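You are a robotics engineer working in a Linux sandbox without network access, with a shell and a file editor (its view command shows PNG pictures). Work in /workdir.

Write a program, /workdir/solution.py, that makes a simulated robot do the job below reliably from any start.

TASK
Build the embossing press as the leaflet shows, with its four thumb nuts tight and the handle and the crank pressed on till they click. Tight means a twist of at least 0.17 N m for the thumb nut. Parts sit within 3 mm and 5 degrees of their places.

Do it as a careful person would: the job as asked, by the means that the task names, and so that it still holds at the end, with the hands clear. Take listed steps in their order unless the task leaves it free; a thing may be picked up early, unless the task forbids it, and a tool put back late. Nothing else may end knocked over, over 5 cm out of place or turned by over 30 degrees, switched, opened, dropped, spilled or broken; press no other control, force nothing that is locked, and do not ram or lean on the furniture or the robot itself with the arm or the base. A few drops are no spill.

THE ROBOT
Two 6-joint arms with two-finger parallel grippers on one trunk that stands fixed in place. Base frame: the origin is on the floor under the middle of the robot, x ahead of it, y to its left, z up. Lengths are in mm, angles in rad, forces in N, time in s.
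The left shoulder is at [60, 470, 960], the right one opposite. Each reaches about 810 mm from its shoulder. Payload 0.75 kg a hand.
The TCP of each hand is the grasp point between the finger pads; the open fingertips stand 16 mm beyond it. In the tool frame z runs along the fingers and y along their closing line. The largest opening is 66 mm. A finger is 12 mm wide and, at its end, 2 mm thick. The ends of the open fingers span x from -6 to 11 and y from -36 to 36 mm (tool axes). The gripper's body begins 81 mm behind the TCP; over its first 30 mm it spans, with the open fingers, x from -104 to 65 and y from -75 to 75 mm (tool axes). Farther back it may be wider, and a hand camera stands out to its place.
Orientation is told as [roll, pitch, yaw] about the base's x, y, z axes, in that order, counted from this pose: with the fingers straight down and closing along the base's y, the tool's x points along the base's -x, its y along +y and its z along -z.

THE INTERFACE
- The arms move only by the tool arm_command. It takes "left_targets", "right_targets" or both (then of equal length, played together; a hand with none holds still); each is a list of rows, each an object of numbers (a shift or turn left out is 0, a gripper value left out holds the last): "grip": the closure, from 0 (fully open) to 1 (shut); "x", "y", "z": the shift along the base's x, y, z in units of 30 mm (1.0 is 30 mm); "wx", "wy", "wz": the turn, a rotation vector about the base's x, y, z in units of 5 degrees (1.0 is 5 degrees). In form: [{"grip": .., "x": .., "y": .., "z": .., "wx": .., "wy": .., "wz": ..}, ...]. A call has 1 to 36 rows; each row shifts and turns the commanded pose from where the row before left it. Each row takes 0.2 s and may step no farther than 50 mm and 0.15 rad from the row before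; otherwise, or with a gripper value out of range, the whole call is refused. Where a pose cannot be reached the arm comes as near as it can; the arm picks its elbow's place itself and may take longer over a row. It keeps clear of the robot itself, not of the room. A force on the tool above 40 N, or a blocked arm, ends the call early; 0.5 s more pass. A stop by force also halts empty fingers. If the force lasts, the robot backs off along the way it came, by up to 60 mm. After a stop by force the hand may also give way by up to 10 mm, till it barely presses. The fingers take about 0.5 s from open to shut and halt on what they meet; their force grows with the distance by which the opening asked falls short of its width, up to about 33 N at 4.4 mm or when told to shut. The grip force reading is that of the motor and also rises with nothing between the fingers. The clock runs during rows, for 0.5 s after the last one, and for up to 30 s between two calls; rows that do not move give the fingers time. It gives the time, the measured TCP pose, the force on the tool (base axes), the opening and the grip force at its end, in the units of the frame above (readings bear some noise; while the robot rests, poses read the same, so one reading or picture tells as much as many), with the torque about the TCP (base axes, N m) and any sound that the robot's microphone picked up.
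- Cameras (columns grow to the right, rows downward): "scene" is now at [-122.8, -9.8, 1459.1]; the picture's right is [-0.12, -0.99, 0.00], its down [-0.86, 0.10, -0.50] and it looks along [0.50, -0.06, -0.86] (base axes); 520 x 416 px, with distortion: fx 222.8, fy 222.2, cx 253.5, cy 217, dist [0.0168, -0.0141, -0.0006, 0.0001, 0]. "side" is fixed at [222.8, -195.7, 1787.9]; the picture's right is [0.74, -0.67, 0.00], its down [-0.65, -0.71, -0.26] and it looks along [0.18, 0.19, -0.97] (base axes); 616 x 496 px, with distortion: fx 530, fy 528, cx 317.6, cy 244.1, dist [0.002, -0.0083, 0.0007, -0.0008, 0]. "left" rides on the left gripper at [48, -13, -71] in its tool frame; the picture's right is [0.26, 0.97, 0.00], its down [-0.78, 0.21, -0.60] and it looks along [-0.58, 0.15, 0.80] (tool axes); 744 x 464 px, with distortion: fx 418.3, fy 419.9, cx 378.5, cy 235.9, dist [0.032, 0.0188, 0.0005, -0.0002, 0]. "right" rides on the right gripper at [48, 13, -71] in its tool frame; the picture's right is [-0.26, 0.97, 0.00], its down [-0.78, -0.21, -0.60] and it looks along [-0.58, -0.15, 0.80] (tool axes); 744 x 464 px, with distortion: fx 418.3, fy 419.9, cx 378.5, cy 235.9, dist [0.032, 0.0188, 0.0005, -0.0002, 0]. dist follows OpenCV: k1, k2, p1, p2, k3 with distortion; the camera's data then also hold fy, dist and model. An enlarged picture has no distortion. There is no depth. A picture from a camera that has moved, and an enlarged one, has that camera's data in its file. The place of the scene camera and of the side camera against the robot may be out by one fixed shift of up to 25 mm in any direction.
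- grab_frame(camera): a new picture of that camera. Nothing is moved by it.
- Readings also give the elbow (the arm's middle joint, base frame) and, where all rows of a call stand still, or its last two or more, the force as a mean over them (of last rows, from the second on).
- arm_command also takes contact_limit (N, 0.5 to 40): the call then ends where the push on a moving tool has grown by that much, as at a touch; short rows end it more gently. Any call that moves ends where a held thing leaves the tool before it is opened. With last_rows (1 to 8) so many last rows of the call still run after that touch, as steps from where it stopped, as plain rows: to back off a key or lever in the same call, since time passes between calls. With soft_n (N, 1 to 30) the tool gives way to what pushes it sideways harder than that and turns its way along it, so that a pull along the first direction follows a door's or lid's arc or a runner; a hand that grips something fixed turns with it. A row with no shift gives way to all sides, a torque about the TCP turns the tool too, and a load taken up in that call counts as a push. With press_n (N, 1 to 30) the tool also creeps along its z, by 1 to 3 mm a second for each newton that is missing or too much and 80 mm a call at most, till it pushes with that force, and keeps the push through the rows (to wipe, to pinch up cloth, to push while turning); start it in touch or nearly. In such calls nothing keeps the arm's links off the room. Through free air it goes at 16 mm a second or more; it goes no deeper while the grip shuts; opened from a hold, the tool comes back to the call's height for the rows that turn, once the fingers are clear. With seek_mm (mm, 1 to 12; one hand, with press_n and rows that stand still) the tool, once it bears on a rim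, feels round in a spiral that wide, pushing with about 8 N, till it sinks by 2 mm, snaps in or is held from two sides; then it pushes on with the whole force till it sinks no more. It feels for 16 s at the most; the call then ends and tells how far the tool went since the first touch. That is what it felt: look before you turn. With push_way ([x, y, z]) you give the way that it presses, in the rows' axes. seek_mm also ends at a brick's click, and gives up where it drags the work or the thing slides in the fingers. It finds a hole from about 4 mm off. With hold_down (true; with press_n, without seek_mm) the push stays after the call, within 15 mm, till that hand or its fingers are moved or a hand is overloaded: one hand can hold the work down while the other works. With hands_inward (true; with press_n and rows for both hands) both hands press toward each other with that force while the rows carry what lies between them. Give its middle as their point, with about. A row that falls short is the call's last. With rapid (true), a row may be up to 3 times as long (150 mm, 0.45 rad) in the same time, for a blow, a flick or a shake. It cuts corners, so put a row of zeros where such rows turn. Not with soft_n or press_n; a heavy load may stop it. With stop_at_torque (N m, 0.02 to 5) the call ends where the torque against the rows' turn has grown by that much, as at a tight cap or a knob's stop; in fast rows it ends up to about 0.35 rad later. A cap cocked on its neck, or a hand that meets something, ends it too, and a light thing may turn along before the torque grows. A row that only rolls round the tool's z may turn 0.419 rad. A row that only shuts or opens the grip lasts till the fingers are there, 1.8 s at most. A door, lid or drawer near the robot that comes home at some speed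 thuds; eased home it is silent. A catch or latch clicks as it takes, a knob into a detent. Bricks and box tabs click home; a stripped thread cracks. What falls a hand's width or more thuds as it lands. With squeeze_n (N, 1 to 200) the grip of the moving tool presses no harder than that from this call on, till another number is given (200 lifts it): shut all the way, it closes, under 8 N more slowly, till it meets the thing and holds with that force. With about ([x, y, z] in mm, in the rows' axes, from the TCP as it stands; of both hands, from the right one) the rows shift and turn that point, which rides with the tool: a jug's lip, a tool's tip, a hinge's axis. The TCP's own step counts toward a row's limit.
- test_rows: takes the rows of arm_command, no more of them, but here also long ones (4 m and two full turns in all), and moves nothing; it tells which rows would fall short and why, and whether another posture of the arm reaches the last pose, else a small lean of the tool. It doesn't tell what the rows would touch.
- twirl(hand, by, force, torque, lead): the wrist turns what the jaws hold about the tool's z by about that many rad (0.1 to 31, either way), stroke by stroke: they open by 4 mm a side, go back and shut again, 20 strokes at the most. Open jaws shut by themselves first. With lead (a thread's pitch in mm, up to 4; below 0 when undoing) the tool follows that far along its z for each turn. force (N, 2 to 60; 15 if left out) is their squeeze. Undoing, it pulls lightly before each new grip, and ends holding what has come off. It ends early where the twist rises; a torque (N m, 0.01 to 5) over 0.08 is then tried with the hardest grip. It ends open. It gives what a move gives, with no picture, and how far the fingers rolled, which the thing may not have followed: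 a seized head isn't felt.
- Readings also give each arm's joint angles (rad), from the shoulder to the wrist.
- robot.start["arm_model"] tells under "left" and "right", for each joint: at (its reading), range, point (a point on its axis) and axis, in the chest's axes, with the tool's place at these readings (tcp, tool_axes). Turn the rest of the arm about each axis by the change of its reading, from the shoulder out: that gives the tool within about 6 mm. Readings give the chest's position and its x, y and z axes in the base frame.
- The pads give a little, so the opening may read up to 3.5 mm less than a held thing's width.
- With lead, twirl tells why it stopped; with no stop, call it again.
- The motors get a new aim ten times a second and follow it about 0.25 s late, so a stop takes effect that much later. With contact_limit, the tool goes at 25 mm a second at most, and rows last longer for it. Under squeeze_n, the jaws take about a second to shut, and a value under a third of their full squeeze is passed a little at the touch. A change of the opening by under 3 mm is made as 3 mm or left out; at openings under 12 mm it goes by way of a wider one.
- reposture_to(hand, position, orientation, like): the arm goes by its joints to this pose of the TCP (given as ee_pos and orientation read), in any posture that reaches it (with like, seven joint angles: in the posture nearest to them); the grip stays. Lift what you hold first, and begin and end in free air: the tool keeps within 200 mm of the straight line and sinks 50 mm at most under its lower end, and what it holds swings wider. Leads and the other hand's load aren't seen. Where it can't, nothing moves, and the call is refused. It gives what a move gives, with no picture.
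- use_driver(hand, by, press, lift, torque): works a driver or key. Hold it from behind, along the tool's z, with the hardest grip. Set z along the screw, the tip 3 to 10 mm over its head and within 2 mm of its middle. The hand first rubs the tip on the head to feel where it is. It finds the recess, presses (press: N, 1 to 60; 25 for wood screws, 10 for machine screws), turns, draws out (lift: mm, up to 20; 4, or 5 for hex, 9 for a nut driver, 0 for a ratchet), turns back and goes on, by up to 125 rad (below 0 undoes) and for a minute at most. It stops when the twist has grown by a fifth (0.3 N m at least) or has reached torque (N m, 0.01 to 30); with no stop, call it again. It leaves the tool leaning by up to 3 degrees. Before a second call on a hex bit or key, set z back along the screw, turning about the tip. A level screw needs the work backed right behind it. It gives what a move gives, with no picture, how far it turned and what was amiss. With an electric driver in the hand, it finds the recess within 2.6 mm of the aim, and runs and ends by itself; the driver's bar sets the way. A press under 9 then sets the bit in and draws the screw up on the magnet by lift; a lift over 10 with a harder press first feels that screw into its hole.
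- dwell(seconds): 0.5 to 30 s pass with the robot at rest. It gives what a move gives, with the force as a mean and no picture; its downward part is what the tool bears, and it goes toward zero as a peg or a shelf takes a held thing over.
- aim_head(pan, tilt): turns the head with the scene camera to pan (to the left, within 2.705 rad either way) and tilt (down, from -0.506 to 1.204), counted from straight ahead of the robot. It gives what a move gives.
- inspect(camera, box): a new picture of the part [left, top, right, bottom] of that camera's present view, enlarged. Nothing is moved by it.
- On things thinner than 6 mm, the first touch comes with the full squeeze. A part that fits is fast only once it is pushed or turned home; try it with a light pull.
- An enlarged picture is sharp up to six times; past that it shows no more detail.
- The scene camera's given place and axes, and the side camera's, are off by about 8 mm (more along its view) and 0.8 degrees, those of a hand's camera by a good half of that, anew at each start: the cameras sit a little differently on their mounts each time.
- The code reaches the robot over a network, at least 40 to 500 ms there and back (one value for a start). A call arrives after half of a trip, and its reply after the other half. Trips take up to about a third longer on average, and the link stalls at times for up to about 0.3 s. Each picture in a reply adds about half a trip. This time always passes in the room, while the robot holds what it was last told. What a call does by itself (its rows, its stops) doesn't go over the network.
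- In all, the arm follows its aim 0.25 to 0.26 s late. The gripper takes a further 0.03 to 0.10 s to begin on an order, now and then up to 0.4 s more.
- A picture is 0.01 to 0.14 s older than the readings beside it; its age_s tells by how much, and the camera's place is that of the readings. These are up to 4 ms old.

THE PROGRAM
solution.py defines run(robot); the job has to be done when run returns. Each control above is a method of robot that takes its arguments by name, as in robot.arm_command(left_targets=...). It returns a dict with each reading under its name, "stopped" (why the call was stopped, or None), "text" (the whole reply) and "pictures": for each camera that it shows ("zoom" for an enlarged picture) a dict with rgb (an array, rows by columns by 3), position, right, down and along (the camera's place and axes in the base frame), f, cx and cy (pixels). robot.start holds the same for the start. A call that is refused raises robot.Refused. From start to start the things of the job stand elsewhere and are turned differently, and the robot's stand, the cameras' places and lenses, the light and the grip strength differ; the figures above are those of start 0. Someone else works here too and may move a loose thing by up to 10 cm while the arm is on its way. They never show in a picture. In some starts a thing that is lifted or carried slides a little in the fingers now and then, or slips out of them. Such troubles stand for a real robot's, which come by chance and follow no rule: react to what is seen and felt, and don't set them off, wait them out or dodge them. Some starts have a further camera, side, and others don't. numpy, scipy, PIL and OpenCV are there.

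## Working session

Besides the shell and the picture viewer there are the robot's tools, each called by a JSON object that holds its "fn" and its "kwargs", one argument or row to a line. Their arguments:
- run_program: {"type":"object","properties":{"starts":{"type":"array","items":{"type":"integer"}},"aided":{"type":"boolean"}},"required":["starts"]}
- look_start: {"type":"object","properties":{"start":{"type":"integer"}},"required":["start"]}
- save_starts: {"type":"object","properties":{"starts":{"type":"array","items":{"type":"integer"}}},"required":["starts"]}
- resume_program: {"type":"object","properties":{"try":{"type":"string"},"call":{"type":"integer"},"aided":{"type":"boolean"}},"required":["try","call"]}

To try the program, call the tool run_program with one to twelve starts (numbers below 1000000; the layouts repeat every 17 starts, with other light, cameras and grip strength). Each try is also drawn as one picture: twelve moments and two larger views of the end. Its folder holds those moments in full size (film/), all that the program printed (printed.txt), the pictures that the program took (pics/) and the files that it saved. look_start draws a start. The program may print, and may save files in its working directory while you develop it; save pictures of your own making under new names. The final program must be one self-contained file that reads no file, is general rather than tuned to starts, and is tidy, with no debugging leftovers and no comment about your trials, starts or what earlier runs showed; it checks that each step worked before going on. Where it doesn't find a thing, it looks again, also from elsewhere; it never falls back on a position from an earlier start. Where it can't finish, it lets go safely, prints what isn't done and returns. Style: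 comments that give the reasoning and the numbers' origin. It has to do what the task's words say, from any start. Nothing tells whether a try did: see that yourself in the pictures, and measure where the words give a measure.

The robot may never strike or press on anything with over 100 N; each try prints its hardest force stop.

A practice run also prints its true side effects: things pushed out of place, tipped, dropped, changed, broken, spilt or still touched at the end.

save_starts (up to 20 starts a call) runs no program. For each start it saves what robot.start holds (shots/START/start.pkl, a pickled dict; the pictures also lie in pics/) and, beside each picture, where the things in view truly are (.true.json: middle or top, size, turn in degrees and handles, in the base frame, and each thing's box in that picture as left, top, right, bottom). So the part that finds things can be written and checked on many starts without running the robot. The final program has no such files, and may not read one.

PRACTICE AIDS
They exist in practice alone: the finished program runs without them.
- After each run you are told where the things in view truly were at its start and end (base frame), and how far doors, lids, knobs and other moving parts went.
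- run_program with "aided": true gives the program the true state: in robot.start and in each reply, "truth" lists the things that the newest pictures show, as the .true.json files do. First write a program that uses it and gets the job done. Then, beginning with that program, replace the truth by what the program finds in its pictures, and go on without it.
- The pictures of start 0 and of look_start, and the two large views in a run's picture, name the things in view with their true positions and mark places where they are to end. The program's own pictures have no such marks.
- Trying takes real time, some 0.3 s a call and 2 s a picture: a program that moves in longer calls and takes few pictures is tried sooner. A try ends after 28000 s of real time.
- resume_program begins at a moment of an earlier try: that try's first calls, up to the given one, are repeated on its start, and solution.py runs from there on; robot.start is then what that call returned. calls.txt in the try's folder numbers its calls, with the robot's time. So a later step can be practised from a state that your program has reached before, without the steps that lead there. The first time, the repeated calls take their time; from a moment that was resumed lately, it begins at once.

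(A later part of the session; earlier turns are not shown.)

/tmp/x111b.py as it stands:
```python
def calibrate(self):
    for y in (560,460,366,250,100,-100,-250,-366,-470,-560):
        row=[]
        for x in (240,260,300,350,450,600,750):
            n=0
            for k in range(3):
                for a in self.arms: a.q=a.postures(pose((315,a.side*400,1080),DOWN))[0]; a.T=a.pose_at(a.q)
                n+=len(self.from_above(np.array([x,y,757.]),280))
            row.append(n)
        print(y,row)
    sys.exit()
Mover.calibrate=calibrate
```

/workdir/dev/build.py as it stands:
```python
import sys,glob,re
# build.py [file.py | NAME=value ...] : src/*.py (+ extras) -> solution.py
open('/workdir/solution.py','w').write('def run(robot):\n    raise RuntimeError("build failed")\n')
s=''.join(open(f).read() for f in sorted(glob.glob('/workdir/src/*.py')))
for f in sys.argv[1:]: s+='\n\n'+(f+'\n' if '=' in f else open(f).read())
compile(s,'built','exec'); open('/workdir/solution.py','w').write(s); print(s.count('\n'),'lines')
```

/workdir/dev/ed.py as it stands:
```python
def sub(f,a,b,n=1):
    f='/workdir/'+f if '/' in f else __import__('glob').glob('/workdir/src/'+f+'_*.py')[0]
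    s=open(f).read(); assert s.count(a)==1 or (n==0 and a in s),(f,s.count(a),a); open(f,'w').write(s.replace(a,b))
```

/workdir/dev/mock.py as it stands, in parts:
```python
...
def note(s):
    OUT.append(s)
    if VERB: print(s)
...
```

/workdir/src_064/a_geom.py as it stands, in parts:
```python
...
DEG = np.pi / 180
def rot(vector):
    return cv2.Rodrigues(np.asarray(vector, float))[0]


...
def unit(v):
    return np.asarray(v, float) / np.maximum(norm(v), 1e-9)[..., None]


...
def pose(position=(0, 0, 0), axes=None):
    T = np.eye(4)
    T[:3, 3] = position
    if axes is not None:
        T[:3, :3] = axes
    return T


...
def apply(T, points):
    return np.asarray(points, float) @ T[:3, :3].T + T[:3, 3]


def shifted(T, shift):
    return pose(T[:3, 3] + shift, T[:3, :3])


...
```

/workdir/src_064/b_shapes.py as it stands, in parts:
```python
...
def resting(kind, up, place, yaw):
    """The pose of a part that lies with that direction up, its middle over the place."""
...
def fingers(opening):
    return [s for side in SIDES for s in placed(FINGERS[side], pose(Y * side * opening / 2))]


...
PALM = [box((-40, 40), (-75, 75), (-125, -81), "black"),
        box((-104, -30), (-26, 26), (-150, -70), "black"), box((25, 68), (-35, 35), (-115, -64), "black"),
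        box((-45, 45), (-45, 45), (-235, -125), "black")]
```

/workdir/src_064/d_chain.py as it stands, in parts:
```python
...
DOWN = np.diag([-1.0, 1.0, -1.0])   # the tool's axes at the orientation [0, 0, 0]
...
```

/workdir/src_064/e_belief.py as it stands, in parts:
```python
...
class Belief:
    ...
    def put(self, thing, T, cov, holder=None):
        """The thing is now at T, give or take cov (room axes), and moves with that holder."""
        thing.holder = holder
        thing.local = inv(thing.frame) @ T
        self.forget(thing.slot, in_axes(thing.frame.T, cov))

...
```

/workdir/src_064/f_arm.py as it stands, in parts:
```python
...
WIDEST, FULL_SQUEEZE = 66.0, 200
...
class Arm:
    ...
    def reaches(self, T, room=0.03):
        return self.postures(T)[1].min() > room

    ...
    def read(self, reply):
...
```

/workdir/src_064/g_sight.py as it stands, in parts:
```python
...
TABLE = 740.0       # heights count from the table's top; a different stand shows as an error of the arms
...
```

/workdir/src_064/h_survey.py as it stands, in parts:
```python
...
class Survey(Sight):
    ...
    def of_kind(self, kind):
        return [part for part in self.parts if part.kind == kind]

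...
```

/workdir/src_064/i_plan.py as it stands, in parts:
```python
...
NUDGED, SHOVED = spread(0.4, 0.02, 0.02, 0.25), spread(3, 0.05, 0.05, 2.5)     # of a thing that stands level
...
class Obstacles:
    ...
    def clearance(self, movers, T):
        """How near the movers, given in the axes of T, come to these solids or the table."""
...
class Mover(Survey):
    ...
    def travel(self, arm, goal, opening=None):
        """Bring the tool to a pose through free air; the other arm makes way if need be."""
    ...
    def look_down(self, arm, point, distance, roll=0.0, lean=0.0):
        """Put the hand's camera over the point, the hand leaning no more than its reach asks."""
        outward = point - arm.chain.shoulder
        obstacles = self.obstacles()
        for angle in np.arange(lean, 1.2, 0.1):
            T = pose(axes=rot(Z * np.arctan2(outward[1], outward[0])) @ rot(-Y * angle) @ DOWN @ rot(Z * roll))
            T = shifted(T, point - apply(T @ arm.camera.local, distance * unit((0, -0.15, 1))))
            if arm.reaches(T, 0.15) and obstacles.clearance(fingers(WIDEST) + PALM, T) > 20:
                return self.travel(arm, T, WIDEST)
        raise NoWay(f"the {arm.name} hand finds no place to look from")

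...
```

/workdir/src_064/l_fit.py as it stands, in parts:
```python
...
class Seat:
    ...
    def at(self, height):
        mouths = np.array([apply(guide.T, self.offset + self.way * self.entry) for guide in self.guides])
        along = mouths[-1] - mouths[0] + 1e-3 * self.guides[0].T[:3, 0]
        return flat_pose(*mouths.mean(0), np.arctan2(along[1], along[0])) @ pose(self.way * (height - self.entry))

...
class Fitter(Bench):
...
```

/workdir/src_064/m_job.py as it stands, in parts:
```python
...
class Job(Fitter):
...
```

```bash
cd /workdir && cat src/j_hands.py; sed -n 150,260p src/l_fit.py
```

```text
# ----------------------------------------------------------------------------------------------
# Ways to hold each part, and plans that bring it from where it lies to where it belongs. Where no
# grasp suits both ends, the part is set down on the way and taken anew, by either arm.
# ----------------------------------------------------------------------------------------------

PAD = np.array([3.65, 0, 12])       # the middle of where the fingertips touch, in the tool's axes
STEEPEST = 70 * DEG                 # at more lean the hand's body comes too near the table
ALL_ROUND, FROM_ABOVE = np.arange(-180, 180, 7.5), np.arange(-60, 61, 7.5)
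# What a part may do in the fingers: creep, slide a little, or swing round.
SLIPS = spread(0.2, 0.2, 0.3, 0.3), spread(2, 3, 3, 3), spread(4, 6, 10, 6)


class Grasp:
    """The tool's pose in a part's axes: its pads at a point, closing along y when yaw is 0,
    leaning about the closing line, and tipped across it (degrees)."""

    def __init__(self, point, width, yaw=0.0, lean=0.0, tip=0.0, cost=0.0, pad=PAD):
        axes = rot(Z * yaw * DEG) @ DOWN @ rot(X * tip * DEG) @ rot(Y * lean * DEG)
        self.T, self.width, self.cost = pose(point, axes) @ pose(-pad), width, cost


def pinches(axis, width, points, cost=0.0, tips=(0, -5, 5, -10, 10), leans=ALL_ROUND):
    """Grasps on two flat faces across an axis. The fingers' faces slant by 5.6 degrees, so a small tip is harmless."""
    return [Grasp(point, width, 90 * (axis is X) + half, lean, (90 + half) * (axis is Z) + tip, cost + (tip / 6) ** 2)
            for point in points for half in (0, 180) for tip in tips for lean in leans]


def round_pinches(width, points, depth, tips, leans=FROM_ABOVE, cost=0.0):
    """Grasps on a rod along x, with the pads that far past its axis."""
    return [Grasp(point, width, half, lean, tip, cost, PAD - Z * depth)
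            for point in points for half in (0, 180) for tip in tips for lean in leans]


def roller_grasps(width):
    return (round_pinches(width, [ORIGIN], 4, range(-30, 31, 10))
            + round_pinches(width, [ORIGIN], 1, range(-50, 51, 5), FROM_ABOVE[4:-4], 1))


def plate_grasps(side):
    """An upright finger would meet the brass roller, so the hand is tipped away from it, just so
    far that it shuts along the diagonal of the plate's section: that gives the plate no twist."""
    return [Grasp((0, 0, 36), 44.7, half, lean, 13 * side, pad=PAD - 2 * Z)
            for half in (0, 180) for lean in FROM_ABOVE[3:-3]]


GRASPS = {
    "frame": pinches(X, 16, [(0, b * STUD_Y, 55) for b in SIDES])
             + pinches(Y, 22.8, [(0, b * 24.6, 60) for b in SIDES], 1),
    # A block's slot is just narrower than a finger, which could wedge in it; so it is taken 3 mm off its middle.
    "block": pinches(X, 23.2, [(0, 3, 14)]) + pinches(X, 23.2, [(0, -3, 16.5)], 0.5)
             + pinches(Y, 34, [(0, 0, 14)], 6, [0]),
    "pad": pinches(X, 23.2, [(0, 0, 9)], leans=FROM_ABOVE) + pinches(X, 23.2, [(0, 0, 6)], 1)
           + pinches(Y, 34, [(a * 9, 0, 6) for a in SIDES], 6, [0]),
    "steel roller": roller_grasps(27),
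    "brass roller": roller_grasps(26.4),
    "guard": pinches(Y, 41, [(0, 0, 62), (0, 0, 68)]) + pinches(X, 17, [(0, b * 18, 70) for b in SIDES], 3, [0]),
    "feed plate": plate_grasps(1) + plate_grasps(-1) + pinches(Y, 44, [(0, 0, 35)], leans=FROM_ABOVE)
                  + pinches(Y, 44, [(x, 0, 36) for x in (0, -20, 20)], 2, [0])
                  + pinches(Y, 14, [(a * FEED_X, 0, 14) for a in SIDES], 4)
                  + pinches(Z, 10, [(a * 18, b * 14, 36) for a, b in PAIRS], 2),
    "bridge": pinches(Y, 44, [(0, 0, 3)], leans=FROM_ABOVE) + pinches(Y, 44, [(0, 0, 5)], 0.3, leans=FROM_ABOVE),
    "nut": [Grasp((0, 0, 6.5 + abs(lean) / 20), 23.6, yaw, lean) for yaw in range(0, 360, 15) for lean in FROM_ABOVE]
           + [Grasp((0, 0, 9), 23.6, yaw, lean, cost=2) for yaw in range(0, 360, 30) for lean in ALL_ROUND],
    "handle": pinches(Y, 14, [(0, 0, 26)], leans=FROM_ABOVE)
              + pinches(Z, 9.7, [(x, 2 * b, 26) for x in (0, -8, 8, -15, 15) for b in SIDES], tips=(0, -7, 7))
              + pinches(Z, 37.5, [(a * 30, b, 12.25) for a, b in PAIRS], 4, [0])
              + pinches(X, 15.6, [(a * 30, b, z) for a, b in PAIRS for z in (4, 6, 8)], tips=[0]),
    "crank": pinches(Y, 16, [(11, 0, 0)], leans=ALL_ROUND[12:-11])
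             + round_pinches(15.6, [(36, 0, -33)], -1, range(-180, 180, 10)),
}
# Which side may be up when a part is set down, if not just its top.
STANDS = {"frame": [Z, X, -X, Y, -Y], "block": [Z, Y, -Y, X, -Z], "pad": [Z, Y, X], "guard": [Z, X, -X],
          "handle": [Y, -Y], **{kind: RESTS[kind] for kind in ("nut", "crank", "feed plate")}}
FINGER_CORNERS, PALM_CORNERS = corners_of(fingers(0)), corners_of(PALM)


@functools.cache
def grasps_for(kind):
    """Those grasps in which the hand meets the part with its pads alone."""
    part = cloud(SHAPES[kind], 2)
    return [grasp for grasp in GRASPS[kind] if gap(fingers(grasp.width + 4) + PALM, grasp.T, part) > 0]


class Halt:
    """A pose at which a part is taken or let go, and the shift by which it leaves or comes."""

    def __init__(self, T, away=30 * Z, spare=9.0, toll=0.0, floor=TABLE, swing=0):
        self.T, self.poses, self.floor, self.swing = T, np.array([T, shifted(T, away)]), floor, swing
        self.spare, self.toll = spare + 0.5 * abs(swing), toll     # how much wider the fingers must open, and a cost
        self.known_for = self.over_floor = self.costs = None       # what the grasps cost here, once worked out

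    def askew(self, grips):
        """The fingers may come askew by the swing (degrees), and turn the part by shutting."""
        R = rot(self.T[2, :3] * self.swing * DEG)
        pads, turned = grips[..., :3, :3] @ PAD + grips[..., :3, 3], pose(axes=R) @ grips
        turned[..., :3, 3] += pads - pads @ R.T
        return turned

    def tool(self, grasp):
        return self.T @ self.askew(grasp.T)

    def floor_room(self, grips, widths):
        up = self.T[2] @ grips
        tips = (up[:, :3] @ FINGER_CORNERS.T).min(1) - np.abs(up[:, 1]) * (widths + self.spare) / 2
        return up[:, 3] - self.floor + np.minimum(tips, (up[:, :3] @ PALM_CORNERS.T).min(1) - 8)


def cramp(room):
    """The cost of having only so much room; the soft arm puts up with a little overlap."""
    return np.where(room > -2.5, 2 * np.maximum(1.5 - room, 0), np.inf)


def cheapest(costs, tolls, goals, legs):
    """The cheapest way from halt 0 to one of the halts 1 to goals, given what each hold costs at
    each halt: its cost, and for each leg the first halt, the hold and the last halt."""
    spent = np.array([0] + [np.inf] * (len(costs) - 1), costs.dtype)
    ways, best = [[]] * len(costs), (np.inf, [])
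    for _ in range(legs):
        reached = np.r_[0, np.flatnonzero(spent + tolls.min() < best[0])]
        taken = spent[reached, None] + costs[reached]
        brought = taken.min(0) + costs
        holds, spent = brought.argmin(1), brought.min(1) + tolls
        sources = reached[taken[:, holds].argmin(0)]
        ways = [ways[source] + [(source, hold, halt)] for halt, (source, hold) in enumerate(zip(sources, holds))]
        best = min(best, *zip(spent[1:1 + goals], ways[1:]), key=lambda way: way[0])
        spent[:1 + goals] = np.inf
    return best


def hand_room(obstacles, T, opening):
    """The hand's clearance; its body is less well placed than its fingertips and wants 6 mm more."""
    return min(obstacles.clearance(fingers(opening), T), obstacles.clearance(PALM, T) - 6)


def catches(others, T, width):
    """Whether the fingers, as they shut on a part, come up against one of the others, such as a tray's rim."""
    return others.clearance(fingers(width), T) < min(others.clearance(fingers(width + 9), T) - 0.7, 2.5)


class Floor:
    """How far each place on the table is from its edges and from the given things, in cells of 2 mm."""

    def __init__(self, survey, things):
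        cells = WORKPLACE[0] + 2 * np.mgrid[:310, :620, :1].T[0]
        behind = cells[..., 0] > max(tray_.corners[:, 0].max() for tray_ in survey.trays)      # not the job's room
        free = (survey.on_table(cells) & ~behind).astype(np.uint8).copy()
        for thing in (thing for thing in things if not thing.lost):
            cv2.fillConvexPoly(free, cv2.convexHull(((thing.corners - WORKPLACE[0])[:, :2] / 2).astype(np.int32)), 0)
        outside, inside = (cv2.distanceTransform(mask, cv2.DIST_L2, 5) for mask in (free, 1 - free))
        self.distance = 2 * (outside - inside)

    def room(self, x, y):
        return self.distance[np.clip((y - WORKPLACE[0, 1]) / 2, 0, 619).astype(int),
                             np.clip((x - WORKPLACE[0, 0]) / 2, 0, 309).astype(int)]


class Hands(Mover):
    def __init__(self, robot):
        super().__init__(robot)
        self.setbacks = 0
        self.homes = {}     # where each part was first taken from, as it can always go back there

    def liking(self, grasps):
        """The grasps' own costs, shuffled a little after a setback so that another is tried."""
        return np.array([grasp.cost for grasp in grasps]) + self.chance.random(len(grasps)) * min(self.setbacks, 3)

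    def holding_costs(self, poses, grips, extra):
        """For each arm and each of the grips (tool poses), what it costs to hold a thing at all these poses."""
        leans = lean_of(poses[0] @ grips)
        usable = (leans < STEEPEST) & np.isfinite(extra)
        tools = poses[:, None] @ grips[usable]
        tools = np.r_[tools, backed(tools[:1], 55)]
        costs = np.full((2, len(grips)), np.inf)
        for row, arm in zip(costs, self.arms):
            q, room = arm.postures(tools)
            jumps = np.where(np.abs(q - q[0]).max((0, 2), initial=0) < 2.5, 0, np.inf)    # past a joint's end
            row[usable] = strain(q, room).max(0) + jumps + 2 * leans[usable] + 2 * leans[usable] ** 2
        return costs + extra

    def spots(self, part, *shun):
        """A few free and level places to set the part down at, in all turns that fit there. The far
        part of the left tray and all of the right one bear holders, so they aren't used."""
        floor = Floor(self, [p for p in (*self.parts, *shun) if p not in (part, self.table, self.trays[0])])
        places = np.mgrid[280:660:15, -300:560:15, :1].reshape(3, -1).T
        stands = [resting(part.kind, up, ORIGIN, yaw * DEG)
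                  for up in STANDS.get(part.kind, [Z]) for yaw in range(0, 360, 20)]
        outline = np.r_[corners_of(part.solids)[::2], cloud(part.solids, 8)[:, :3]]
        feet = [apply(T, outline) for T in stands]
        rooms = np.array([floor.room(places[:, :1] + f[:, 0], places[:, 1:2] + f[:, 1]).min(1) for f in feet]).T
        far = np.max([norm((places - arm.chain.shoulder)[:, :2]) for arm in self.arms], axis=0)
        chosen, halts = {}, []
        # How much both arms' reach counts against room is varied after a setback, so that other places come up.
        for index in np.argsort((0.15 + 0.2 * (self.setbacks % 3)) * far - np.minimum(rooms, 45).mean(1)):
            place = places[index]
            if len(chosen) == 10 or any(norm(place - other) < 60 for other in chosen.values()):
                continue
            for k in np.flatnonzero(rooms[index] > 15):
                level, plain = self.ground(place + 1.1 * feet[k])
                if plain and (level == TABLE or apply(inv(self.trays[0].T), place + feet[k])[:, 0].max() < 50):
                    chosen[index], toll = place, 0.06 * max(45 - rooms[index, k], 0)
                    halts.append(Halt(shifted(stands[k], place + Z * level), toll=toll, floor=level))
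        return halts

    def plan(self, part, goals, spots=(), swing=0):
        """The cost of the best way to one of the goals, and its first leg: arm, grasp and where it ends.
        Clearances are slow to work out, so only those of the way that looks best are, till it stays best."""
        grasps, halts = list(grasps_for(part.kind)), [Halt(part.T, swing=swing), *goals, *spots]
        checked = {(0, len(grasps))}
        if part.holder in self.arms:
            grasps.append(Grasp(ORIGIN, part.holder.opening + 1))
            grasps[-1].T = inv(part.local)
        grips, widths = np.array([grasp.T for grasp in grasps]), np.array([grasp.width for grasp in grasps])
        own = self.liking(grasps)
        for halt in halts:
            if halt.known_for != (len(grips), grips[-1].tobytes()):
                halt.known_for = (len(grips), grips[-1].tobytes())
                halt.over_floor = cramp(halt.floor_room(grips, widths))
                halt.costs = self.holding_costs(halt.poses, halt.askew(grips), halt.over_floor)
        costs = np.array([halt.costs + own / 2 for halt in halts], np.float32)
        costs[0, :, widths + halts[0].spare > WIDEST] = np.inf
        # At full stretch a slight slip puts the goal out of reach, so a strained posture costs more with each setback.
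        costs[1:1 + len(goals)] += (np.clip([goal.costs for goal in goals], 4, 10) - 4) * min(self.setbacks, 6)
        for line in part.barred:
            costs[0, :, np.abs((part.T @ grips)[:, :3, 1] @ line) > 0.75] += 12
        if part.kind == "crank":        # held by its knob, it hides the shaft from the hand's camera
            costs[1:1 + len(goals), :, (grips @ np.r_[PAD, 1])[:, 2] < -20] += 15
        if part.holder in self.arms:
            costs[0] = np.inf
            costs[0, self.arms.index(part.holder), -1] = 0
            costs[1:1 + len(goals), :, -1] += 2 * part.holder.slip + 6 * self.setbacks     # a fresh grasp may do better
        obstacles = [self.obstacles(), self.obstacles(part)]
        tolls = np.array([8 + halt.toll for halt in halts], np.float32)
        while len(checked) < 2500:
            total, legs = cheapest(costs.reshape(len(halts), -1), tolls, len(goals), 4 if spots else 1)
            fresh = {(halt, hold % len(grasps)) for first, hold, last in legs for halt in (first, last)} - checked
            if not legs:
                break
            if not fresh:
                side, index = divmod(legs[0][1], len(grasps))
                return total, self.arms[side], grasps[index], halts[legs[0][2]]
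            if len(checked) > 20:       # in a tight place, the next best grasps there are checked in one go
                fresh |= {(halt, index) for halt, _ in fresh for index in np.argsort(costs[halt].min(0))[:12]} - checked
            for halt, index in fresh:
                tool, width = halts[halt].tool(grasps[index]), widths[index]
                room = hand_room(obstacles[min(halt, 1)], tool, width + halts[halt].spare)
                cost = max(cramp(room) - min(halts[halt].over_floor[index], 8) - 2 * (halt > len(goals)), 0)
                cost += 7 * (halt == 0 and catches(obstacles[1], tool, width))
                # A finger that bears on the press keeps the part from going home.
                costs[halt, :, index] += cost + 15 * max(-0.7 - room, 0) * (0 < halt <= len(goals))
< truncated lines 252-264 >
...cost, leg, swing = other + abs(angle) / 3, first, angle
            if cost == np.inf or part.misses > 3:
                if part.holder in self.arms:
                    self.set_aside(part.holder)
                else:
                    self.shove(part)
                break
            arm, grasp, halt = leg
            if arm.held is not part:
                self.take(arm, part, grasp, swing)
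            if halt in goals:
                return arm, halt
            self.put_down(arm, halt.T)
            parts = [part]
        raise Trouble(f"there is no way to take the {parts[0].kind}")

    def shoves(self, arm, part, others):
        """Ways to move a part with the shut fingertips, toward the arm and into the open: each with its cost, the
        fingers' force and the tool's first and last pose. They push it from behind or, if it is too flat to tip
        over, drag it by the middle of its nearest broad stretch."""
        outward, dots = unit((part.middle - arm.chain.shoulder) * (1, 1, 0)), cloud(part.body)
        leans = np.array([flat_pose(0, 0, 0, np.arctan2(outward[1], outward[0])) @ turn(-Y * lean * DEG)
                          @ pose(axes=DOWN) @ pose(-PAD) for lean in range(-20, 61, 2)])
        low, high = part.corners.min(0), part.corners.max(0)
        core = np.mgrid[tuple(map(slice, low, high, [1.5] * 3))].reshape(3, -1).T
        depths = depth_in(part.body, core)
        broad = np.argmax(depths - 0.05 * core @ outward)
        for way, across in (rot(Z * angle * DEG).T[:2] for angle in range(0, 360, 15)):
            starts = [(core[broad] + (depths[broad] + 6) * Z, 80, 1.5 * way - 3 * Z)] * int(high[2] - low[2] < 26)
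            for offset in range(-30, 31, 15):
                met = np.abs((dots[:, :3] - part.middle) @ across - offset) < dots[:, 3] + 4
                if met.sum() > 4:
                    behind = ((part.middle - dots[met, :3]) @ way + dots[met, 3]).max() + 14
                    start = np.r_[part.middle[:2], max(part.middle[2], low[2] + 8)] + offset * across - behind * way
                    starts.append((start, 55, ORIGIN))
            moved = shifted(part.T, 40 * way + max(2, TABLE + 2 - low[2]) * Z)
            loss = 5 * way @ outward - 3 * others.clearance(part.solids, moved)
            for start, length, force in starts:
                tools = np.array([pose(start), pose(start + length * way)])[:, None] @ leans
                costs = 0.3 * strain(*arm.postures(tools)).max(0) + 4 * lean_of(leans)
                yield costs.min() + loss + 2 * self.chance.random(), force, *tools[:, costs.argmin()]

    def shove(self, part):
        """Move a part that no grasp suits; it has to be found anew after that."""
        arm = min(self.arms, key=lambda a: norm(a.chain.shoulder - part.middle))
        self.look_down(arm, part.middle, 200)
        part.misses += 1
        if not self.glance(arm.camera, part, NUDGED, spread(5, 3, 6, 8)) and part.misses <= 3:
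            self.lose(part)
        everything, others = self.obstacles(), self.obstacles(part)
        for cost, force, start, goal in sorted(self.shoves(arm, part, others), key=lambda shove: shove[0]):
            over = pose(-2.5 * force * Z)
            if cost < np.inf and hand_room(everything, over @ start, 0) > 1 and all(
                    hand_room(others, T, 0) > 1 for T in np.linspace(start, goal, 5)):
                self.travel(arm, within_reach(arm, backed(over @ start, 45)), 0)
                arm.slide(backed(over @ start, 10), pitch=5)
                arm.settle(over @ start, 1.5)
                part.lost, part.misses, part.barred = True, 0, []
                arm.slide(start, pitch=2.5, free=False, push=force * Z)
                arm.slide(goal, pitch=4, free=False, push=force)
                return arm.slide(within_reach(arm, shifted(arm.T, 40 * Z)), pitch=6)

    def standoff(self, arm, T):
        """A pose behind T at which the fingers can open wide, so that the camera sees what is between them.
        A hand that lies nearly level may have the robot's deck behind it, and then rises as well."""
        def worth(P):
            is_reached = arm.reaches(P) and arm.line(arm.postures(P)[0], T) is not None
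            return min(hand_room(obstacles, P, WIDEST), 0 if P is raised else 8) + 100 * is_reached

        obstacles, raised = self.obstacles(), shifted(backed(T, 35), 40 * Z)
        poses = [backed(T, distance) for distance in (55, 75, 100, 40)]
        return max(poses + [raised] * int(lean_of(T) > 40 * DEG), key=worth)

    def close_on(self, arm, part, grasp, swing=0):
        """Look at the part from nearby, go in round it, and shut the fingers."""
        planned = Halt(part.T, swing=swing).tool(grasp)
        self.travel(arm, self.standoff(arm, planned), WIDEST)
        part.misses += part is not self.base
        # A shiny part may show poorly from close by, so it is trusted when it has just been found again.
        vouched, self.vouched = part is self.vouched and (part.solids[0].colour != "black" or part.misses > 3), None
        if not self.glance(arm.camera, part, NUDGED, spread(5, 3, 6, 8)) and not vouched:
            self.lose(part)
        for other in self.parts:        # its neighbours are known less well, from the head's camera
            if other.kind in KIT and other is not part and not other.holder:
                if gap(fingers(grasp.width + 14), Halt(part.T, swing=swing).tool(grasp), cloud(other.body)) < 6:
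                    self.glance(arm.camera, other, NUDGED, spread(5, 1, 2, 8))
        halt, obstacles, others = Halt(part.T, swing=swing), self.obstacles(), self.obstacles(part)
        goal = halt.tool(grasp)
        spare = max(halt.spare + np.r_[5, 2, -1], key=lambda s: min(hand_room(obstacles, goal, grasp.width + s), 2))
        if (hand_room(obstacles, goal, grasp.width + spare) < -3 or norm(goal[:3, 3] - planned[:3, 3]) > 25
                or catches(others, goal, grasp.width) > catches(others, planned, grasp.width)):
            raise Trouble(f"the {part.kind} lies otherwise than it seemed")
        arm.slide(backed(goal, max(norm(arm.T[:3, 3] - goal[:3, 3]) - 15, 25)), pitch=5, opening=grasp.width + spare)
        arm.slide(backed(goal, 2), pitch=5)
        arm.settle(goal, 0.9)
        is_short = arm.miss(goal) > 2.5
        arm.grip(0, FULL_SQUEEZE)
        if abs(arm.opening + 1 - grasp.width) > 3.5:        # the pads give by about 1 mm
            part.barred += [goal[:3, 1]] * int(is_short)
            self.belief.unsettle(part, SHOVED)
            part.lost = part.misses > 1
            raise Trouble(f"the fingers missed the {part.kind}")
        part.misses, part.barred = 0, []

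    def take(self, arm, part, grasp, swing):
        self.close_on(arm, part, grasp, swing)
        self.homes.setdefault(part, [Halt(part.T @ like, toll=2) for like in LIKE.get(part.kind, [np.eye(4)])])
        T = Halt(part.T, swing=swing).tool(grasp) @ inv(grasp.T)
        self.belief.put(part, T, spread(1.2 + abs(swing) / 10, 1, 2, 2), arm)
        arm.held, arm.grasp, arm.width = part, grasp, arm.opening
        self.lift(arm)
        self.glance(arm.camera, part, *SLIPS)

    def lift(self, arm, way=Z):
        """Draw the held part straight out till it is free to go to all sides."""
        part, obstacles = arm.held, self.obstacles(arm.held)
        around = [shifted(part.T, (a * 12, b * 12, 0)) for a, b in PAIRS]
        rise = next((h for h in range(25, 125, 10)
                     if all(obstacles.clearance(part.solids, shifted(T, way * h)) > 6 for T in around)), 125)
        arm.slide(within_reach(arm, shifted(arm.T, way * rise)), pitch=4, free=False)

    def let_go(self, arm):
        """Take the strain off, open a little, and draw the fingers back before they open wide."""
        arm.held = None
        arm.relax()
        arm.grip(arm.opening + 7)
        goal = within_reach(arm, self.standoff(arm, arm.T))
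        arm.slide(within_reach(arm, backed(arm.T, 20)), pitch=4, free=False)
        arm.slide(goal)
        arm.grip(WIDEST)

    def put_down(self, arm, T):
        part = arm.held
        self.travel(arm, within_reach(arm, shifted(T, Z * 25) @ inv(part.local)))
        self.glance(arm.camera, part, *SLIPS)
        arm.settle(shifted(T, Z * 8) @ inv(part.local), 2)
        end = max(-1.5, (part.T - T)[2, 3] - 12)        # no harder than about 12 N, if it already bears on something
        arm.slide(shifted(T, Z * end) @ inv(part.local), pitch=2.5, free=False)
        self.belief.put(part, T, spread(2, 0.5, 0.5, 3))
        self.let_go(arm)
        if not self.glance(arm.camera, part, NUDGED, spread(6, 1, 3, 12)):
            self.lose(part)

    def set_aside(self, arm):
        """Lay down a part whose place in the fingers isn't known: lower it at a free spot till it bears."""
        part = arm.held
        reach = norm(part.corners - apply(arm.T, PAD)).max()
        lowest = np.array([flat_pose(*apply(spot.T, middle_of(part.solids))[:2], spot.floor + TIP + 2,
                                     yaw_of(spot.T @ inv(part.local) @ pose(axes=DOWN))) @ pose(axes=DOWN)
                           for spot in self.spots(part) + self.homes[part]])
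        costs = sum(strain(*arm.postures(pose(Z * height) @ lowest)) for height in (0, reach))
        goal = lowest[np.argmin(costs + 1e-3 * np.arange(len(costs)))]
        self.travel(arm, shifted(goal, Z * reach))
        for height in np.arange(0, reach, 6)[::-1]:
            arm.slide(shifted(goal, Z * height), pitch=3, free=False)
            if arm.T[2, 3] > goal[2, 3] + height + 5:
                break
        self.belief.put(part, part.T, SHOVED)
        part.lost = True
        self.let_go(arm)
                if attempt:
                    arm.slide(shifted(arm.T, (height - seat.height) * seat.outward), pitch=2.5, free=False)
                if attempt in (4, 8):       # one camera judges poorly how far away things are
                    stand_by(anew=True)
                centre(height, 0.6)
                look()
                if astray(height) > 0.8 and height > seat.entry:
                    centre(height, 0.6)
                if attempt % 2:
                    wiggle(height - 2, force=0)
            # A snag shows as a lag of the arm. Further in, rubbing adds to that, and a stretched arm lags by itself.
            for height in np.r_[np.arange(height - 9, end + 2, -12), end]:
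                hugs = height == end and seat.is_guided
                arm.slide(goal(height), pitch=2.5, free=False, push=axes @ seat.hug * hugs)
                if part.kind in ROCKING and height > seat.entry - 10:
                    look()
                if seat.is_beside or seat.lagging_end > height + (6.5 if seat.is_guided else 3) + attempt / 3:
                    break
            look()
            drops_home = attempt > 1 and not seat.snaps and seat.is_guided and seat.lagging_end < 7.5
            if (seat.lagging_end < seat.short + seat.slack and not seat.is_beside) or drops_home:
                return
            if attempt > 3 and arm.slip > 7:
                raise Trouble(f"the {part.kind} has slid in the fingers")
            # If it snags although it looks centred, the pictures mislead: feel round in a widening spiral.
            riddles += astray(height) < 1.1
            beside = rot(seat.way * 2.4 * riddles) @ Y * 0.55 * np.sqrt(max(riddles - 1, 0))
            height = max(seat.height, seat.entry * seat.is_beside) + 3.5
        raise Trouble(f"the {part.kind} doesn't go in")

    def sits(self, arm, seat, *moves):
        """Whether the part, which has been let go at its seat, is in it."""
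        if not self.study(arm, seat, *moves):
            self.lose(seat.part)
        highest, steepest = (seat.entry - 1.5, 8 * DEG) if seat.snaps else (1.5, 4 * DEG)
        return -8 < seat.lagging_end < highest and seat.tilt < steepest and seat.aside < 2.5

    def mount(self, seat):
        """Bring a part into its seat, from wherever an earlier attempt has left it."""
        self.find_lost("base")
        if seat.part and seat.part.holder not in self.arms and seat.aside < 10:
            arm = min(self.arms, key=lambda a: norm(a.chain.shoulder - seat.at(0)[:3, 3]))
            if seat.part.holder is not self.base:       # it fell right over its seat
                self.belief.put(seat.part, seat.at(0), NUDGED, self.base)
            seat.part.lost = False
            self.look_down(arm, seat.part.middle, 220, self.chance.uniform(-1, 1))
            self.stand_by(arm, seat, [arm.T])
            with suppress(Trouble):
                if self.sits(arm, seat, SLIPS[0], spread(1, 4, 5, 3), spread(4, seat.entry / 2, 10, 8)):
                    return
        self.find_lost(seat.kind)
        parts = [arm.held for arm in self.arms if arm.held] or [seat.part]
        if parts == [None]:
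            parts = [part for part in self.of_kind(seat.kind) if part.holder is None]
        likes = ENTRIES.get(seat.kind) or LIKE.get(seat.kind, [np.eye(4)])
        goals = [Halt(seat.at(seat.short) @ like, seat.outward * (seat.hover - seat.short), spare=2) for like in likes]
        arm, halt = self.fetch(parts, goals)
        seat.part = arm.held
        self.insert(arm, seat, likes[goals.index(halt)])
        self.belief.put(seat.part, seat.at(seat.height * seat.snaps), spread(0.6, 0.2, 0.3, 0.8), self.base)
        self.let_go(arm)
        if not self.sits(arm, seat, SLIPS[0] * 9 * seat.snaps, spread(1, 4, 5, 3)):
            raise Trouble(f"the {seat.kind} doesn't sit")

    def recover(self):
        """After a setback: take the strain off, note a part that has fallen, and draw the hands clear."""
        for arm in self.arms:
            part, has_turned, was_stopped = arm.held, arm.grip_changed, arm.stopped
            arm.busy, arm.width = False, arm.opening
            if part and arm.opening < 4:
                self.belief.put(part, part.T, SHOVED)
                part.lost, arm.held = True, None
            with suppress(Trouble):
                arm.relax()
                if arm.held:
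                    on_shaft = part.kind == "crank" and norm(apply(inv(self.base.T), part.T[:3, 3]) - (92, 0, 44)) < 12
                    self.lift(arm, self.base.T[:3, 0] if on_shaft else Z)
                    if has_turned or not self.glance(arm.camera, part, *SLIPS):
                        self.set_aside(arm)
                elif was_stopped or arm.opening < WIDEST - 5:
                    self.let_go(arm)
        if self.base and not any(arm.held for arm in self.arms):
            self.base.lost = True       # close views may have been matched to a press that has moved

    def persist(self, step, *arguments):
        for self.setbacks in range(15):
            try:
                return step(*arguments)
            except Trouble as trouble:
                print(f"Setback: {trouble}.")
            self.recover()
        return step(*arguments)
```

```bash
cd /workdir && cat > /tmp/e.py <<'EOF'
exec(open('dev/ed.py').read())
sub('i','''        """Put the hand's camera over the point, the hand leaning no more than its reach asks."""
        outward = point - arm.chain.shoulder
        obstacles = self.obstacles()
        for angle in np.arange(lean, 1.2, 0.1):
            T = pose(axes=rot(Z * np.arctan2(outward[1], outward[0])) @ rot(-Y * angle) @ DOWN @ rot(Z * roll))
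            T = shifted(T, point - apply(T @ arm.camera.local, distance * unit((0, -0.15, 1))))
            if arm.reaches(T, 0.15) and obstacles.clearance(fingers(WIDEST) + PALM, T) > 20:
                return self.travel(arm, T, WIDEST)
''','''        """Put the hand's camera over the point, the hand leaning no more than its reach asks. The camera
        looks outward from the shoulder; where the point is too near for that, from the side or from beyond."""
        outward = point - arm.chain.shoulder
        obstacles = self.obstacles()
        for spin, angle in itertools.product((roll, 1.5, -1.5, 2.1, -2.1, 2.7, -2.7), np.arange(lean, 1.2, 0.1)):
            T = pose(axes=rot(Z * np.arctan2(outward[1], outward[0])) @ rot(-Y * angle) @ DOWN @ rot(Z * spin))
            T = shifted(T, point - apply(T @ arm.camera.local, distance * unit((0, -0.15, 1))))
            if arm.reaches(T, 0.15) and obstacles.clearance(fingers(WIDEST) + PALM, T) > 20:
                with suppress(NoWay):
                    return self.travel(arm, T, WIDEST)
''')
EOF
python /tmp/e.py && python dev/build.py && time OMP_NUM_THREADS=1 X=/tmp/x111b.py python dev/mock.py 9; head -20 dev/vis.py; sed -n 248,268p src/j_hands.py; ls /tmp/x111*
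```

```text
2804 lines
560 [2, 1, 3, 3, 3, 3, 3]
460 [1, 2, 3, 3, 3, 3, 3]
366 [0, 0, 1, 3, 3, 3, 3]
250 [2, 2, 3, 3, 3, 3, 3]
100 [3, 3, 3, 3, 3, 3, 3]
-100 [3, 3, 3, 3, 3, 3, 3]
-250 [2, 2, 3, 3, 3, 3, 3]
-366 [0, 0, 2, 3, 3, 3, 3]
-470 [0, 1, 2, 3, 3, 3, 3]
-560 [3, 2, 2, 3, 3, 3, 3]
import sys,json,glob,pickle,os
import numpy as np,cv2
np.set_printoptions(suppress=True,linewidth=220,precision=2)
for f in sorted(glob.glob('/workdir/'+os.environ.get('SRC','src')+'/*.py')): exec(compile(open(f).read(),f,'exec'))
def loadpic(path):
    j=json.load(open(path[:-3]+'json')); j['rgb']=cv2.imread(path)[:,:,::-1]; return j
def draw(view,items,im=None,sc=1):
    if im is None: im=cv2.resize(view.rgb[:,:,::-1],None,fx=sc,fy=sc,interpolation=cv2.INTER_CUBIC).copy()
    for it in items:
        solids,T=it[:2]; o=Outline(view,solids,T,it[2] if len(it)>2 else ())
        for p in o.seen(view,T)[1][::2]:
            cv2.circle(im,tuple(int(x) for x in ((p+.5)*sc-.5)*16),6,it[3] if len(it)>3 else (0,255,0),-1,cv2.LINE_AA,4)
    return im
def sheet(ims,cols,path,sc=1):
    ims=[cv2.resize(i,None,fx=sc,fy=sc,interpolation=cv2.INTER_AREA) for i in ims]
    H=max(i.shape[0] for i in ims);W=max(i.shape[1] for i in ims)
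    n=-(-len(ims)//cols); M=np.zeros((n*H,cols*W,3),np.uint8)
    for k,i in enumerate(ims): M[k//cols*H:k//cols*H+i.shape[0],k%cols*W:k%cols*W+i.shape[1]]=i
    cv2.imwrite(path,M)
                cost = max(cramp(room) - min(halts[halt].over_floor[index], 8) - 2 * (halt > len(goals)), 0)
                cost += 7 * (halt == 0 and catches(obstacles[1], tool, width))
                # A finger that bears on the press keeps the part from going home.
                costs[halt, :, index] += cost + 15 * max(-0.7 - room, 0) * (0 < halt <= len(goals))
            checked |= fresh
        return np.inf, None, None, None

    def fetch(self, parts, goals):
        """Get the handiest of these parts into a grasp that suits one of the goals: gives the arm and that goal."""
        for _ in range(6):
            (cost, *leg), part = min(((self.plan(part, goals), part) for part in parts), key=lambda p: p[0][0])
            swing, spots = 0, self.spots(part) + self.homes.get(part, []) if cost > 20 else ()  # two easy legs cost 20
            for angle in (0, -15, 15, -30, 30, -45, 45):
                if cost > (45 if angle else 20):
                    other, *first = self.plan(part, goals, spots, angle)
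                    if other + abs(angle) / 3 < cost:
                        cost, leg, swing = other + abs(angle) / 3, first, angle
            if cost == np.inf or part.misses > 3:
                if part.holder in self.arms:
                    self.set_aside(part.holder)
                else:
/tmp/x111.py
/tmp/x111b.py
real	0m6.829s
user	0m6.718s
sys	0m0.068s
```

```bash
cd /workdir && cat > /tmp/x111c.py <<'EOF'
def calibrate(self):
    point=np.array([258,366,757.]); obstacles=self.obstacles()
    for arm in self.arms:
      outward=point-arm.chain.shoulder
      for distance in (280,200):
        print(arm.name,distance)
        for spin in np.arange(-3,3.1,.5):
            s=''
            for angle in np.arange(-0.8,1.2,.1):
                T = pose(axes=rot(Z * np.arctan2(outward[1], outward[0])) @ rot(-Y * angle) @ DOWN @ rot(Z * spin))
                T = shifted(T, point - apply(T @ arm.camera.local, distance * unit((0, -0.15, 1))))
                r=arm.reaches(T,.15); c=obstacles.clearance(fingers(WIDEST) + PALM, T) > 20
                s+='#' if r and c else 'r' if r else 'c' if c else '.'
            print('%5.1f'%spin,s)
    sys.exit()
Mover.calibrate=calibrate
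EOF
OMP_NUM_THREADS=1 X=/tmp/x111c.py python dev/mock.py 9
```

```text
left 280
 -3.0 .ccccccccccc....r...
 -2.5 r#########cc........
 -2.0 #########ccc........
 -1.5 ########ccc.......r.
 -1.0 #######cccc......r..
 -0.5 ######ccc...........
  0.0 ######cc............
  0.5 #######c...r........
  1.0 #########rrrr.......
  1.5 ##########rrr.r..r..
  2.0 ###########r..rr..r.
  2.5 r##########...rrr...
  3.0 .ccccccccccc.rrrr...
left 200
 -3.0 .ccccccccccc........
 -2.5 r##########c........
 -2.0 r#########c.........
 -1.5 #########...........
 -1.0 ########r...........
 -0.5 ########............
  0.0 #######r............
  0.5 #######rr...........
  1.0 ########rrrr........
  1.5 ###########rr.......
  2.0 ###########rr.......
  2.5 ###########r........
  3.0 .ccccccccccc........
right 280
 -3.0 ccccccccccccccccccc.
 -2.5 cccccccccccccccccc#.
 -2.0 ccccccccccccccccc#..
 -1.5 cccccccccccccccc##..
 -1.0 ccccccccccccccc#r..r
 -0.5 ccccccccccccccrrr..r
  0.0 ccccccccccccc.rrr..r
  0.5 cc....cccccccc.rr..r
  1.0 cc.......ccccc..rr..
  1.5 ..c.......cccccc.r..
  2.0 .ccccc....cccccccc#.
  2.5 cccccccccccccccccc#c
  3.0 ccccccccccccccccccc.
right 200
 -3.0 ccccccccccccccc.....
 -2.5 ccccccccccccccc.....
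 -2.0 ccccccccccccccc.....
 -1.5 cccccccccccccccc....
 -1.0 cccccccccccccc......
 -0.5 cccccccccccc........
  0.0 ccccccc.............
  0.5 ....................
  1.0 ....................
  1.5 .cccccc.............
  2.0 ..ccc...............
  2.5 .ccccccccccc........
  3.0 ccccccccccccccccc...
```

```bash
cd /workdir && cp src_064/i_plan.py src/i_plan.py && cat > /tmp/e.py <<'EOF'
exec(open('dev/ed.py').read())
sub('i','''        """Put the hand's camera over the point, the hand leaning no more than its reach asks."""
        outward = point - arm.chain.shoulder
        obstacles = self.obstacles()
        for angle in np.arange(lean, 1.2, 0.1):
''','''        """Put the hand's camera over the point, the hand leaning no more than its reach asks: outward
        for a far point, and inward for one so near that the hand would else meet the robot's shoulder."""
        outward = point - arm.chain.shoulder
        obstacles = self.obstacles()
        for angle in np.r_[np.arange(lean, 1.2, 0.1), np.arange(lean - 0.1, -0.9, -0.1)]:
''')
sub('i','''> 20:
                return self.travel(arm, T, WIDEST)
''','''> 20:
                with suppress(NoWay):
                    return self.travel(arm, T, WIDEST)
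''')
EOF
python /tmp/e.py && python dev/build.py && time OMP_NUM_THREADS=1 X=/tmp/x111b.py python dev/mock.py 9; cat /tmp/x111.py; ls runs | tail -8; cat runs/064*111*/printed.txt 2>/dev/null | head -30
```

```text
2804 lines
560 [3, 3, 3, 3, 3, 3, 3]
460 [3, 3, 3, 3, 3, 3, 3]
366 [3, 3, 3, 3, 3, 3, 3]
250 [3, 3, 3, 3, 3, 3, 3]
100 [3, 3, 3, 3, 3, 3, 3]
-100 [3, 3, 3, 3, 3, 3, 3]
-250 [3, 3, 3, 3, 3, 3, 3]
-366 [3, 3, 3, 3, 3, 3, 3]
-470 [3, 3, 3, 3, 3, 3, 3]
-560 [1, 2, 3, 2, 0, 2, 3]
d='/workdir/runs/064_start111'
calls=[int(l.split()[0]) for l in open(d+'/calls.txt') if 'inspect' in l or 'grab_frame' in l]
fs=sorted([f for f in glob.glob(d+'/pics/*.png') if not os.path.basename(f).startswith('000')],key=lambda f:int(os.path.basename(f).split('_')[0]))
M=dict(zip(calls[::-1],fs[::-1]))
import textwrap
S_=open('/workdir/src/g_sight.py').read(); exec(S_[S_.index('class Camera'):S_.index('def near_sight')].replace('class Camera','class Cam2'))
def calibrate(self):
    sc=loadpic([f for f in fs if 'scene' in f][0])
    for p in self.of_kind('block')+self.of_kind('frame'): self.belief.put(p,pose(NOWHERE),np.eye(6))
    for shift in (0,60):
        class R:
            def inspect(s,**k):
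                j=loadpic(M[435]); j['rgb']=np.ascontiguousarray(np.r_[j['rgb'][shift:],np.repeat(j['rgb'][-1:,-5:-4],shift,0).repeat(j['rgb'].shape[1],1)]); j['cy']-=shift
                cv2.imwrite('/workdir/v/a.png',j['rgb'][-220:,:420,::-1]); return {'pictures':{'zoom':j}}
        self.head=Cam2(R(),'scene',sc,camera_pose(sc)); self.belief.add(self.head,spread(6,6,.3,.3)); self.head.gains=white_balance(sc['rgb'])
        v=self.head.look(); print(self.see([v],self.trays[0])); t=time.time()
        print(shift,[('%.2f'%s,T[:3,3],T[2,:3]) for s,T,_ in self.search(v,'block',1,5,self.of_kind('block')[0])],time.time()-t)
    sys.exit()
Mover.calibrate=calibrate
063_start98
063_start99
064_start111
064_start113
064_start67
064_start71
064_start76
064_start83
Next: the base.
Next: the side frames.
Next: the steel roller with its blocks.
Next: the brass roller with its blocks.
Setback: the left arm doesn't reach.
Setback: the block has turned in the fingers or left them.
Setback: the block is nowhere to be seen.
Setback: the block is nowhere to be seen.
Setback: the block is nowhere to be seen.
Setback: the block is nowhere to be seen.
Setback: the block is nowhere to be seen.
Setback: the block is nowhere to be seen.
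Setback: the block is nowhere to be seen.
Setback: the block is nowhere to be seen.
Setback: the block is nowhere to be seen.
Setback: the block is nowhere to be seen.
Setback: the block is nowhere to be seen.
Setback: the block is nowhere to be seen.
Setback: the block is nowhere to be seen.
Not done: the brass roller with its blocks and all that follows in the leaflet, because the block is nowhere to be seen.
real	0m6.319s
user	0m6.273s
sys	0m0.041s
```

```bash
cd /workdir && grep -n "def steps" -A60 src/m_job.py | head -110; grep -n "def resting" -A12 src/*.py; ls runs/064_start111; tail -3 runs/064_start111/calls.txt
```

```text
147:    def steps(self):
148-        """The leaflet's steps in their order; each is named before it is done."""
149-        def mounted(*seats):
150-            for seat in seats:
151-                self.persist(self.mount, seat)
152-            return [seat.part for seat in seats]
153-
154-        def in_frames(kind, z, short):
155-            """They hug the outer side, since a roller doesn't fit between two that stand inward.
156-            Over a roller they are let go short, where the inner finger would meet it."""
157-            return mounted(*[Seat(kind, [frame], Z * z, FRAME_HEIGHT - z, short, hug=1.8 * side * X)
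158-                             for side, frame in zip(SIDES, frames)])
159-
160-        def on_base(kind, places, z, top, **options):
161-            return [Seat(kind, [self.base], (x, y, z), top - z, **options) for x, y in places]
162-
163-        yield "the base"
164-        self.survey()
165-        for step in (self.calibrate, self.clear_bench, self.set_base):
166-            self.persist(step)
167-        yield "the side frames"
168-        frames = mounted(*on_base("frame", [(a * STUD_X, 0) for a in SIDES], PLATE_TOP, STUD_TOP))
169-        for roller_, z, short in (("steel roller", SILL, 0), ("brass roller", SILL + BLOCK_HEIGHT, 2.5)):
170-            yield f"the {roller_} with its blocks"
171-            mounted(Seat(roller_, in_frames("block", z, short), (-0.5, 0, AXLE), 19, facing=Y))  # its body comes first
172-        yield "the pads"
173-        in_frames("pad", SILL + 2 * BLOCK_HEIGHT, short=4)
174-        yield "the guard and the feed plates"
175-        # Over its pins the guard would pass 1 mm from the pad's lips, but 3.5 mm from the gears behind it.
176-        mounted(*on_base("guard", [(GUARD_X + 0.5, 0)], PLATE_TOP, PIN_TOP, berth=-1.4 * X))
177-        mounted(*on_base("feed plate", [(0, b * FEED_Y) for b in SIDES], PLATE_TOP, PIN_TOP, short=2))
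178-        yield "the bridge"
179-        # The guard is 3 mm taller than the frames and within the bridge's play, so the bridge is kept away from it.
180-        bridge, = mounted(*on_base("bridge", [(0, 0)], PLATE_TOP + FRAME_HEIGHT, STUD_TOP, slack=1.7, hug=1.8 * X))
181-        yield "the thumb nuts"
182-        crosswise = [(a * STUD_X, a * b * STUD_Y) for b, a in PAIRS]
183-        for seat in on_base("nut", crosswise, THREAD_START, STUD_TOP):
184-            mounted(seat)
185-            self.persist(self.screw_down, seat)
186-        yield "the crank"
187-        self.persist(self.snap_on, Seat("crank", self.of_kind("steel roller"), X * 85, 14, slack=7, way=X, facing=Z),
188-                     pose(X * 20.2, rot(Y * np.pi / 2)), pokes(0, range(0, 360, 15)), self.clicks, bridge)
189-        yield "the handle"
190-        self.persist(self.snap_on, Seat("handle", [bridge], Z * 8, 6.5, slack=4),
191-                     pose(Z * 31), pokes(36, (90, 270)), self.clicks, bridge)
192-
193-    def finish(self):
194-        """Set down what a hand still holds, and take both hands away."""
195-        self.recover()
196-        for arm in self.arms:
197-            with suppress(Trouble):
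198-                if arm.held:
199-                    obstacles, grip = self.obstacles(arm.held), inv(arm.held.local)
200-                    spots = self.spots(arm.held) + self.homes[arm.held]
201-                    self.put_down(arm, max(spots, key=lambda s: arm.reaches(s.poses @ grip) * 50
202-                                           + hand_room(obstacles, s.T @ grip, arm.opening + 8)).T)
203-            try:
204-                self.persist(self.park, arm)
205-            except Trouble as trouble:
206-                print(f"Not done: taking the {arm.name} hand away, because {trouble}.")
207-
src/b_shapes.py:101:def resting(kind, up, place, yaw):
src/b_shapes.py-102-    """The pose of a part that lies with that direction up, its middle over the place."""
src/b_shapes.py-103-    axis = np.cross(up, Z)
src/b_shapes.py-104-    R = rot(Z * yaw) @ rot((unit(axis) if axis.any() else X) * np.arccos(unit(up)[2]))
src/b_shapes.py-105-    corners = corners_of(SHAPES[kind]) @ R.T
src/b_shapes.py-106-    low, high = corners.min(0), corners.max(0)
src/b_shapes.py-107-    return pose(place - np.r_[(low + high)[:2] / 2, low[2]], R)
src/b_shapes.py-108-
src/b_shapes.py-109-
src/b_shapes.py-110-TIP = 16.0      # the fingertips stand this far beyond the TCP
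src/b_shapes.py-111-
src/b_shapes.py-112-
src/b_shapes.py-113-def finger(side):
calls.txt
film
film.png
pics
printed.txt
solution.py
868 1520.4 s arm_command
869 1523.7 s arm_command
870 1525.7 s arm_command
```

```bash
cd /workdir && cat > /tmp/x111d.py <<'EOF'
_mm=Fitter.mount
CNT=[0]
def mount(self,seat):
    if seat.kind=='block':
        if not hasattr(seat,'n'):
            CNT[0]+=1; seat.n=CNT[0]
            if seat.n==4:
                p=[p for p in self.of_kind('block') if p.holder is None][0]
                self.belief.put(p,resting('block',Y,np.array([258,366,TABLE]),float(os.environ['YAW'])*DEG),NUDGED); note('LOST')
        if seat.n<4:
            seat.part=[p for p in self.of_kind(seat.kind) if p.holder is None][0]; self.belief.put(seat.part,seat.at(0),NUDGED,self.base); return
    return _mm(self,seat)
Fitter.mount=mount
Job.snap_on=lambda *a:None
EOF
(for y in 0 45; do YAW=$y ONLY=block OMP_NUM_THREADS=1 X=/tmp/x111d.py timeout 60 python dev/mock.py 9; done) & (for y in 90 135; do YAW=$y ONLY=block OMP_NUM_THREADS=1 X=/tmp/x111d.py timeout 60 python dev/mock.py 9; done); wait
```

```text
## 9 3s cpu 68s sim blo:L8>[310. 330.] AT [ 405. -105.] -133 LOST blo:L38>52
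## 9 6s cpu 71s sim blo:L8>[310. 330.] AT [ 405. -105.] -133 LOST blo:L45(0.8)>46
## 9 3s cpu 68s sim blo:L8>[310. 330.] AT [ 405. -105.] -133 LOST blo:L38>52
## 9 3s cpu 67s sim blo:L8>[310. 330.] AT [ 405. -105.] -133 LOST blo:L30>60
```

```bash
cd /workdir && python dev/build.py && awk 'length>120' solution.py && python -c "import ast;ast.parse(open('solution.py').read())" && (OMP_NUM_THREADS=1 python dev/mock.py 1 | cut -c1-900) && cp solution.py final_065.py && cp -r src src_065 && diff final_064.py solution.py
```

```text
2804 lines
## 1 46s cpu 1672s sim blo:L15>[415. 360.] bas:R15 bas:R30 AT [465. -71.] -130 fra:L22>22 fra:L30>30 blo:L30>30 blo:L38>38 ste:R20>0 blo:L30>30 blo:L38>38 bra:R0>0 pad:L22>22(-0.7) pad:L38>38(0.8) gua:L30>30(-1.4) fee:R13>17(0.3) fee:R15>19(0.5) bri:R0>0 nut:L37>38 turn:R24/112 nut:L30>30 turn:R1/330 nut:L15>15 turn:R24/112 nut:L31(-0.1)>[400.  45.] nut:R15>15 turn:R1/330 cra:L52>[376.  45.] cra:R44>22 press:L25 press:R65 REPOSTURE han:L41(-1.9)>[490. 123.] han:L23>68 REPOSTURE REPOSTURE press:R0
1646c1646,1647
<         """Put the hand's camera over the point, the hand leaning no more than its reach asks."""
---
>         """Put the hand's camera over the point, the hand leaning no more than its reach asks: outward
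>         for a far point, and inward for one so near that the hand would else meet the robot's shoulder."""
1649c1650
<         for angle in np.arange(lean, 1.2, 0.1):
---
>         for angle in np.r_[np.arange(lean, 1.2, 0.1), np.arange(lean - 0.1, -0.9, -0.1)]:
1653c1654,1655
<                 return self.travel(arm, T, WIDEST)
---
>                 with suppress(NoWay):
>                     return self.travel(arm, T, WIDEST)
```

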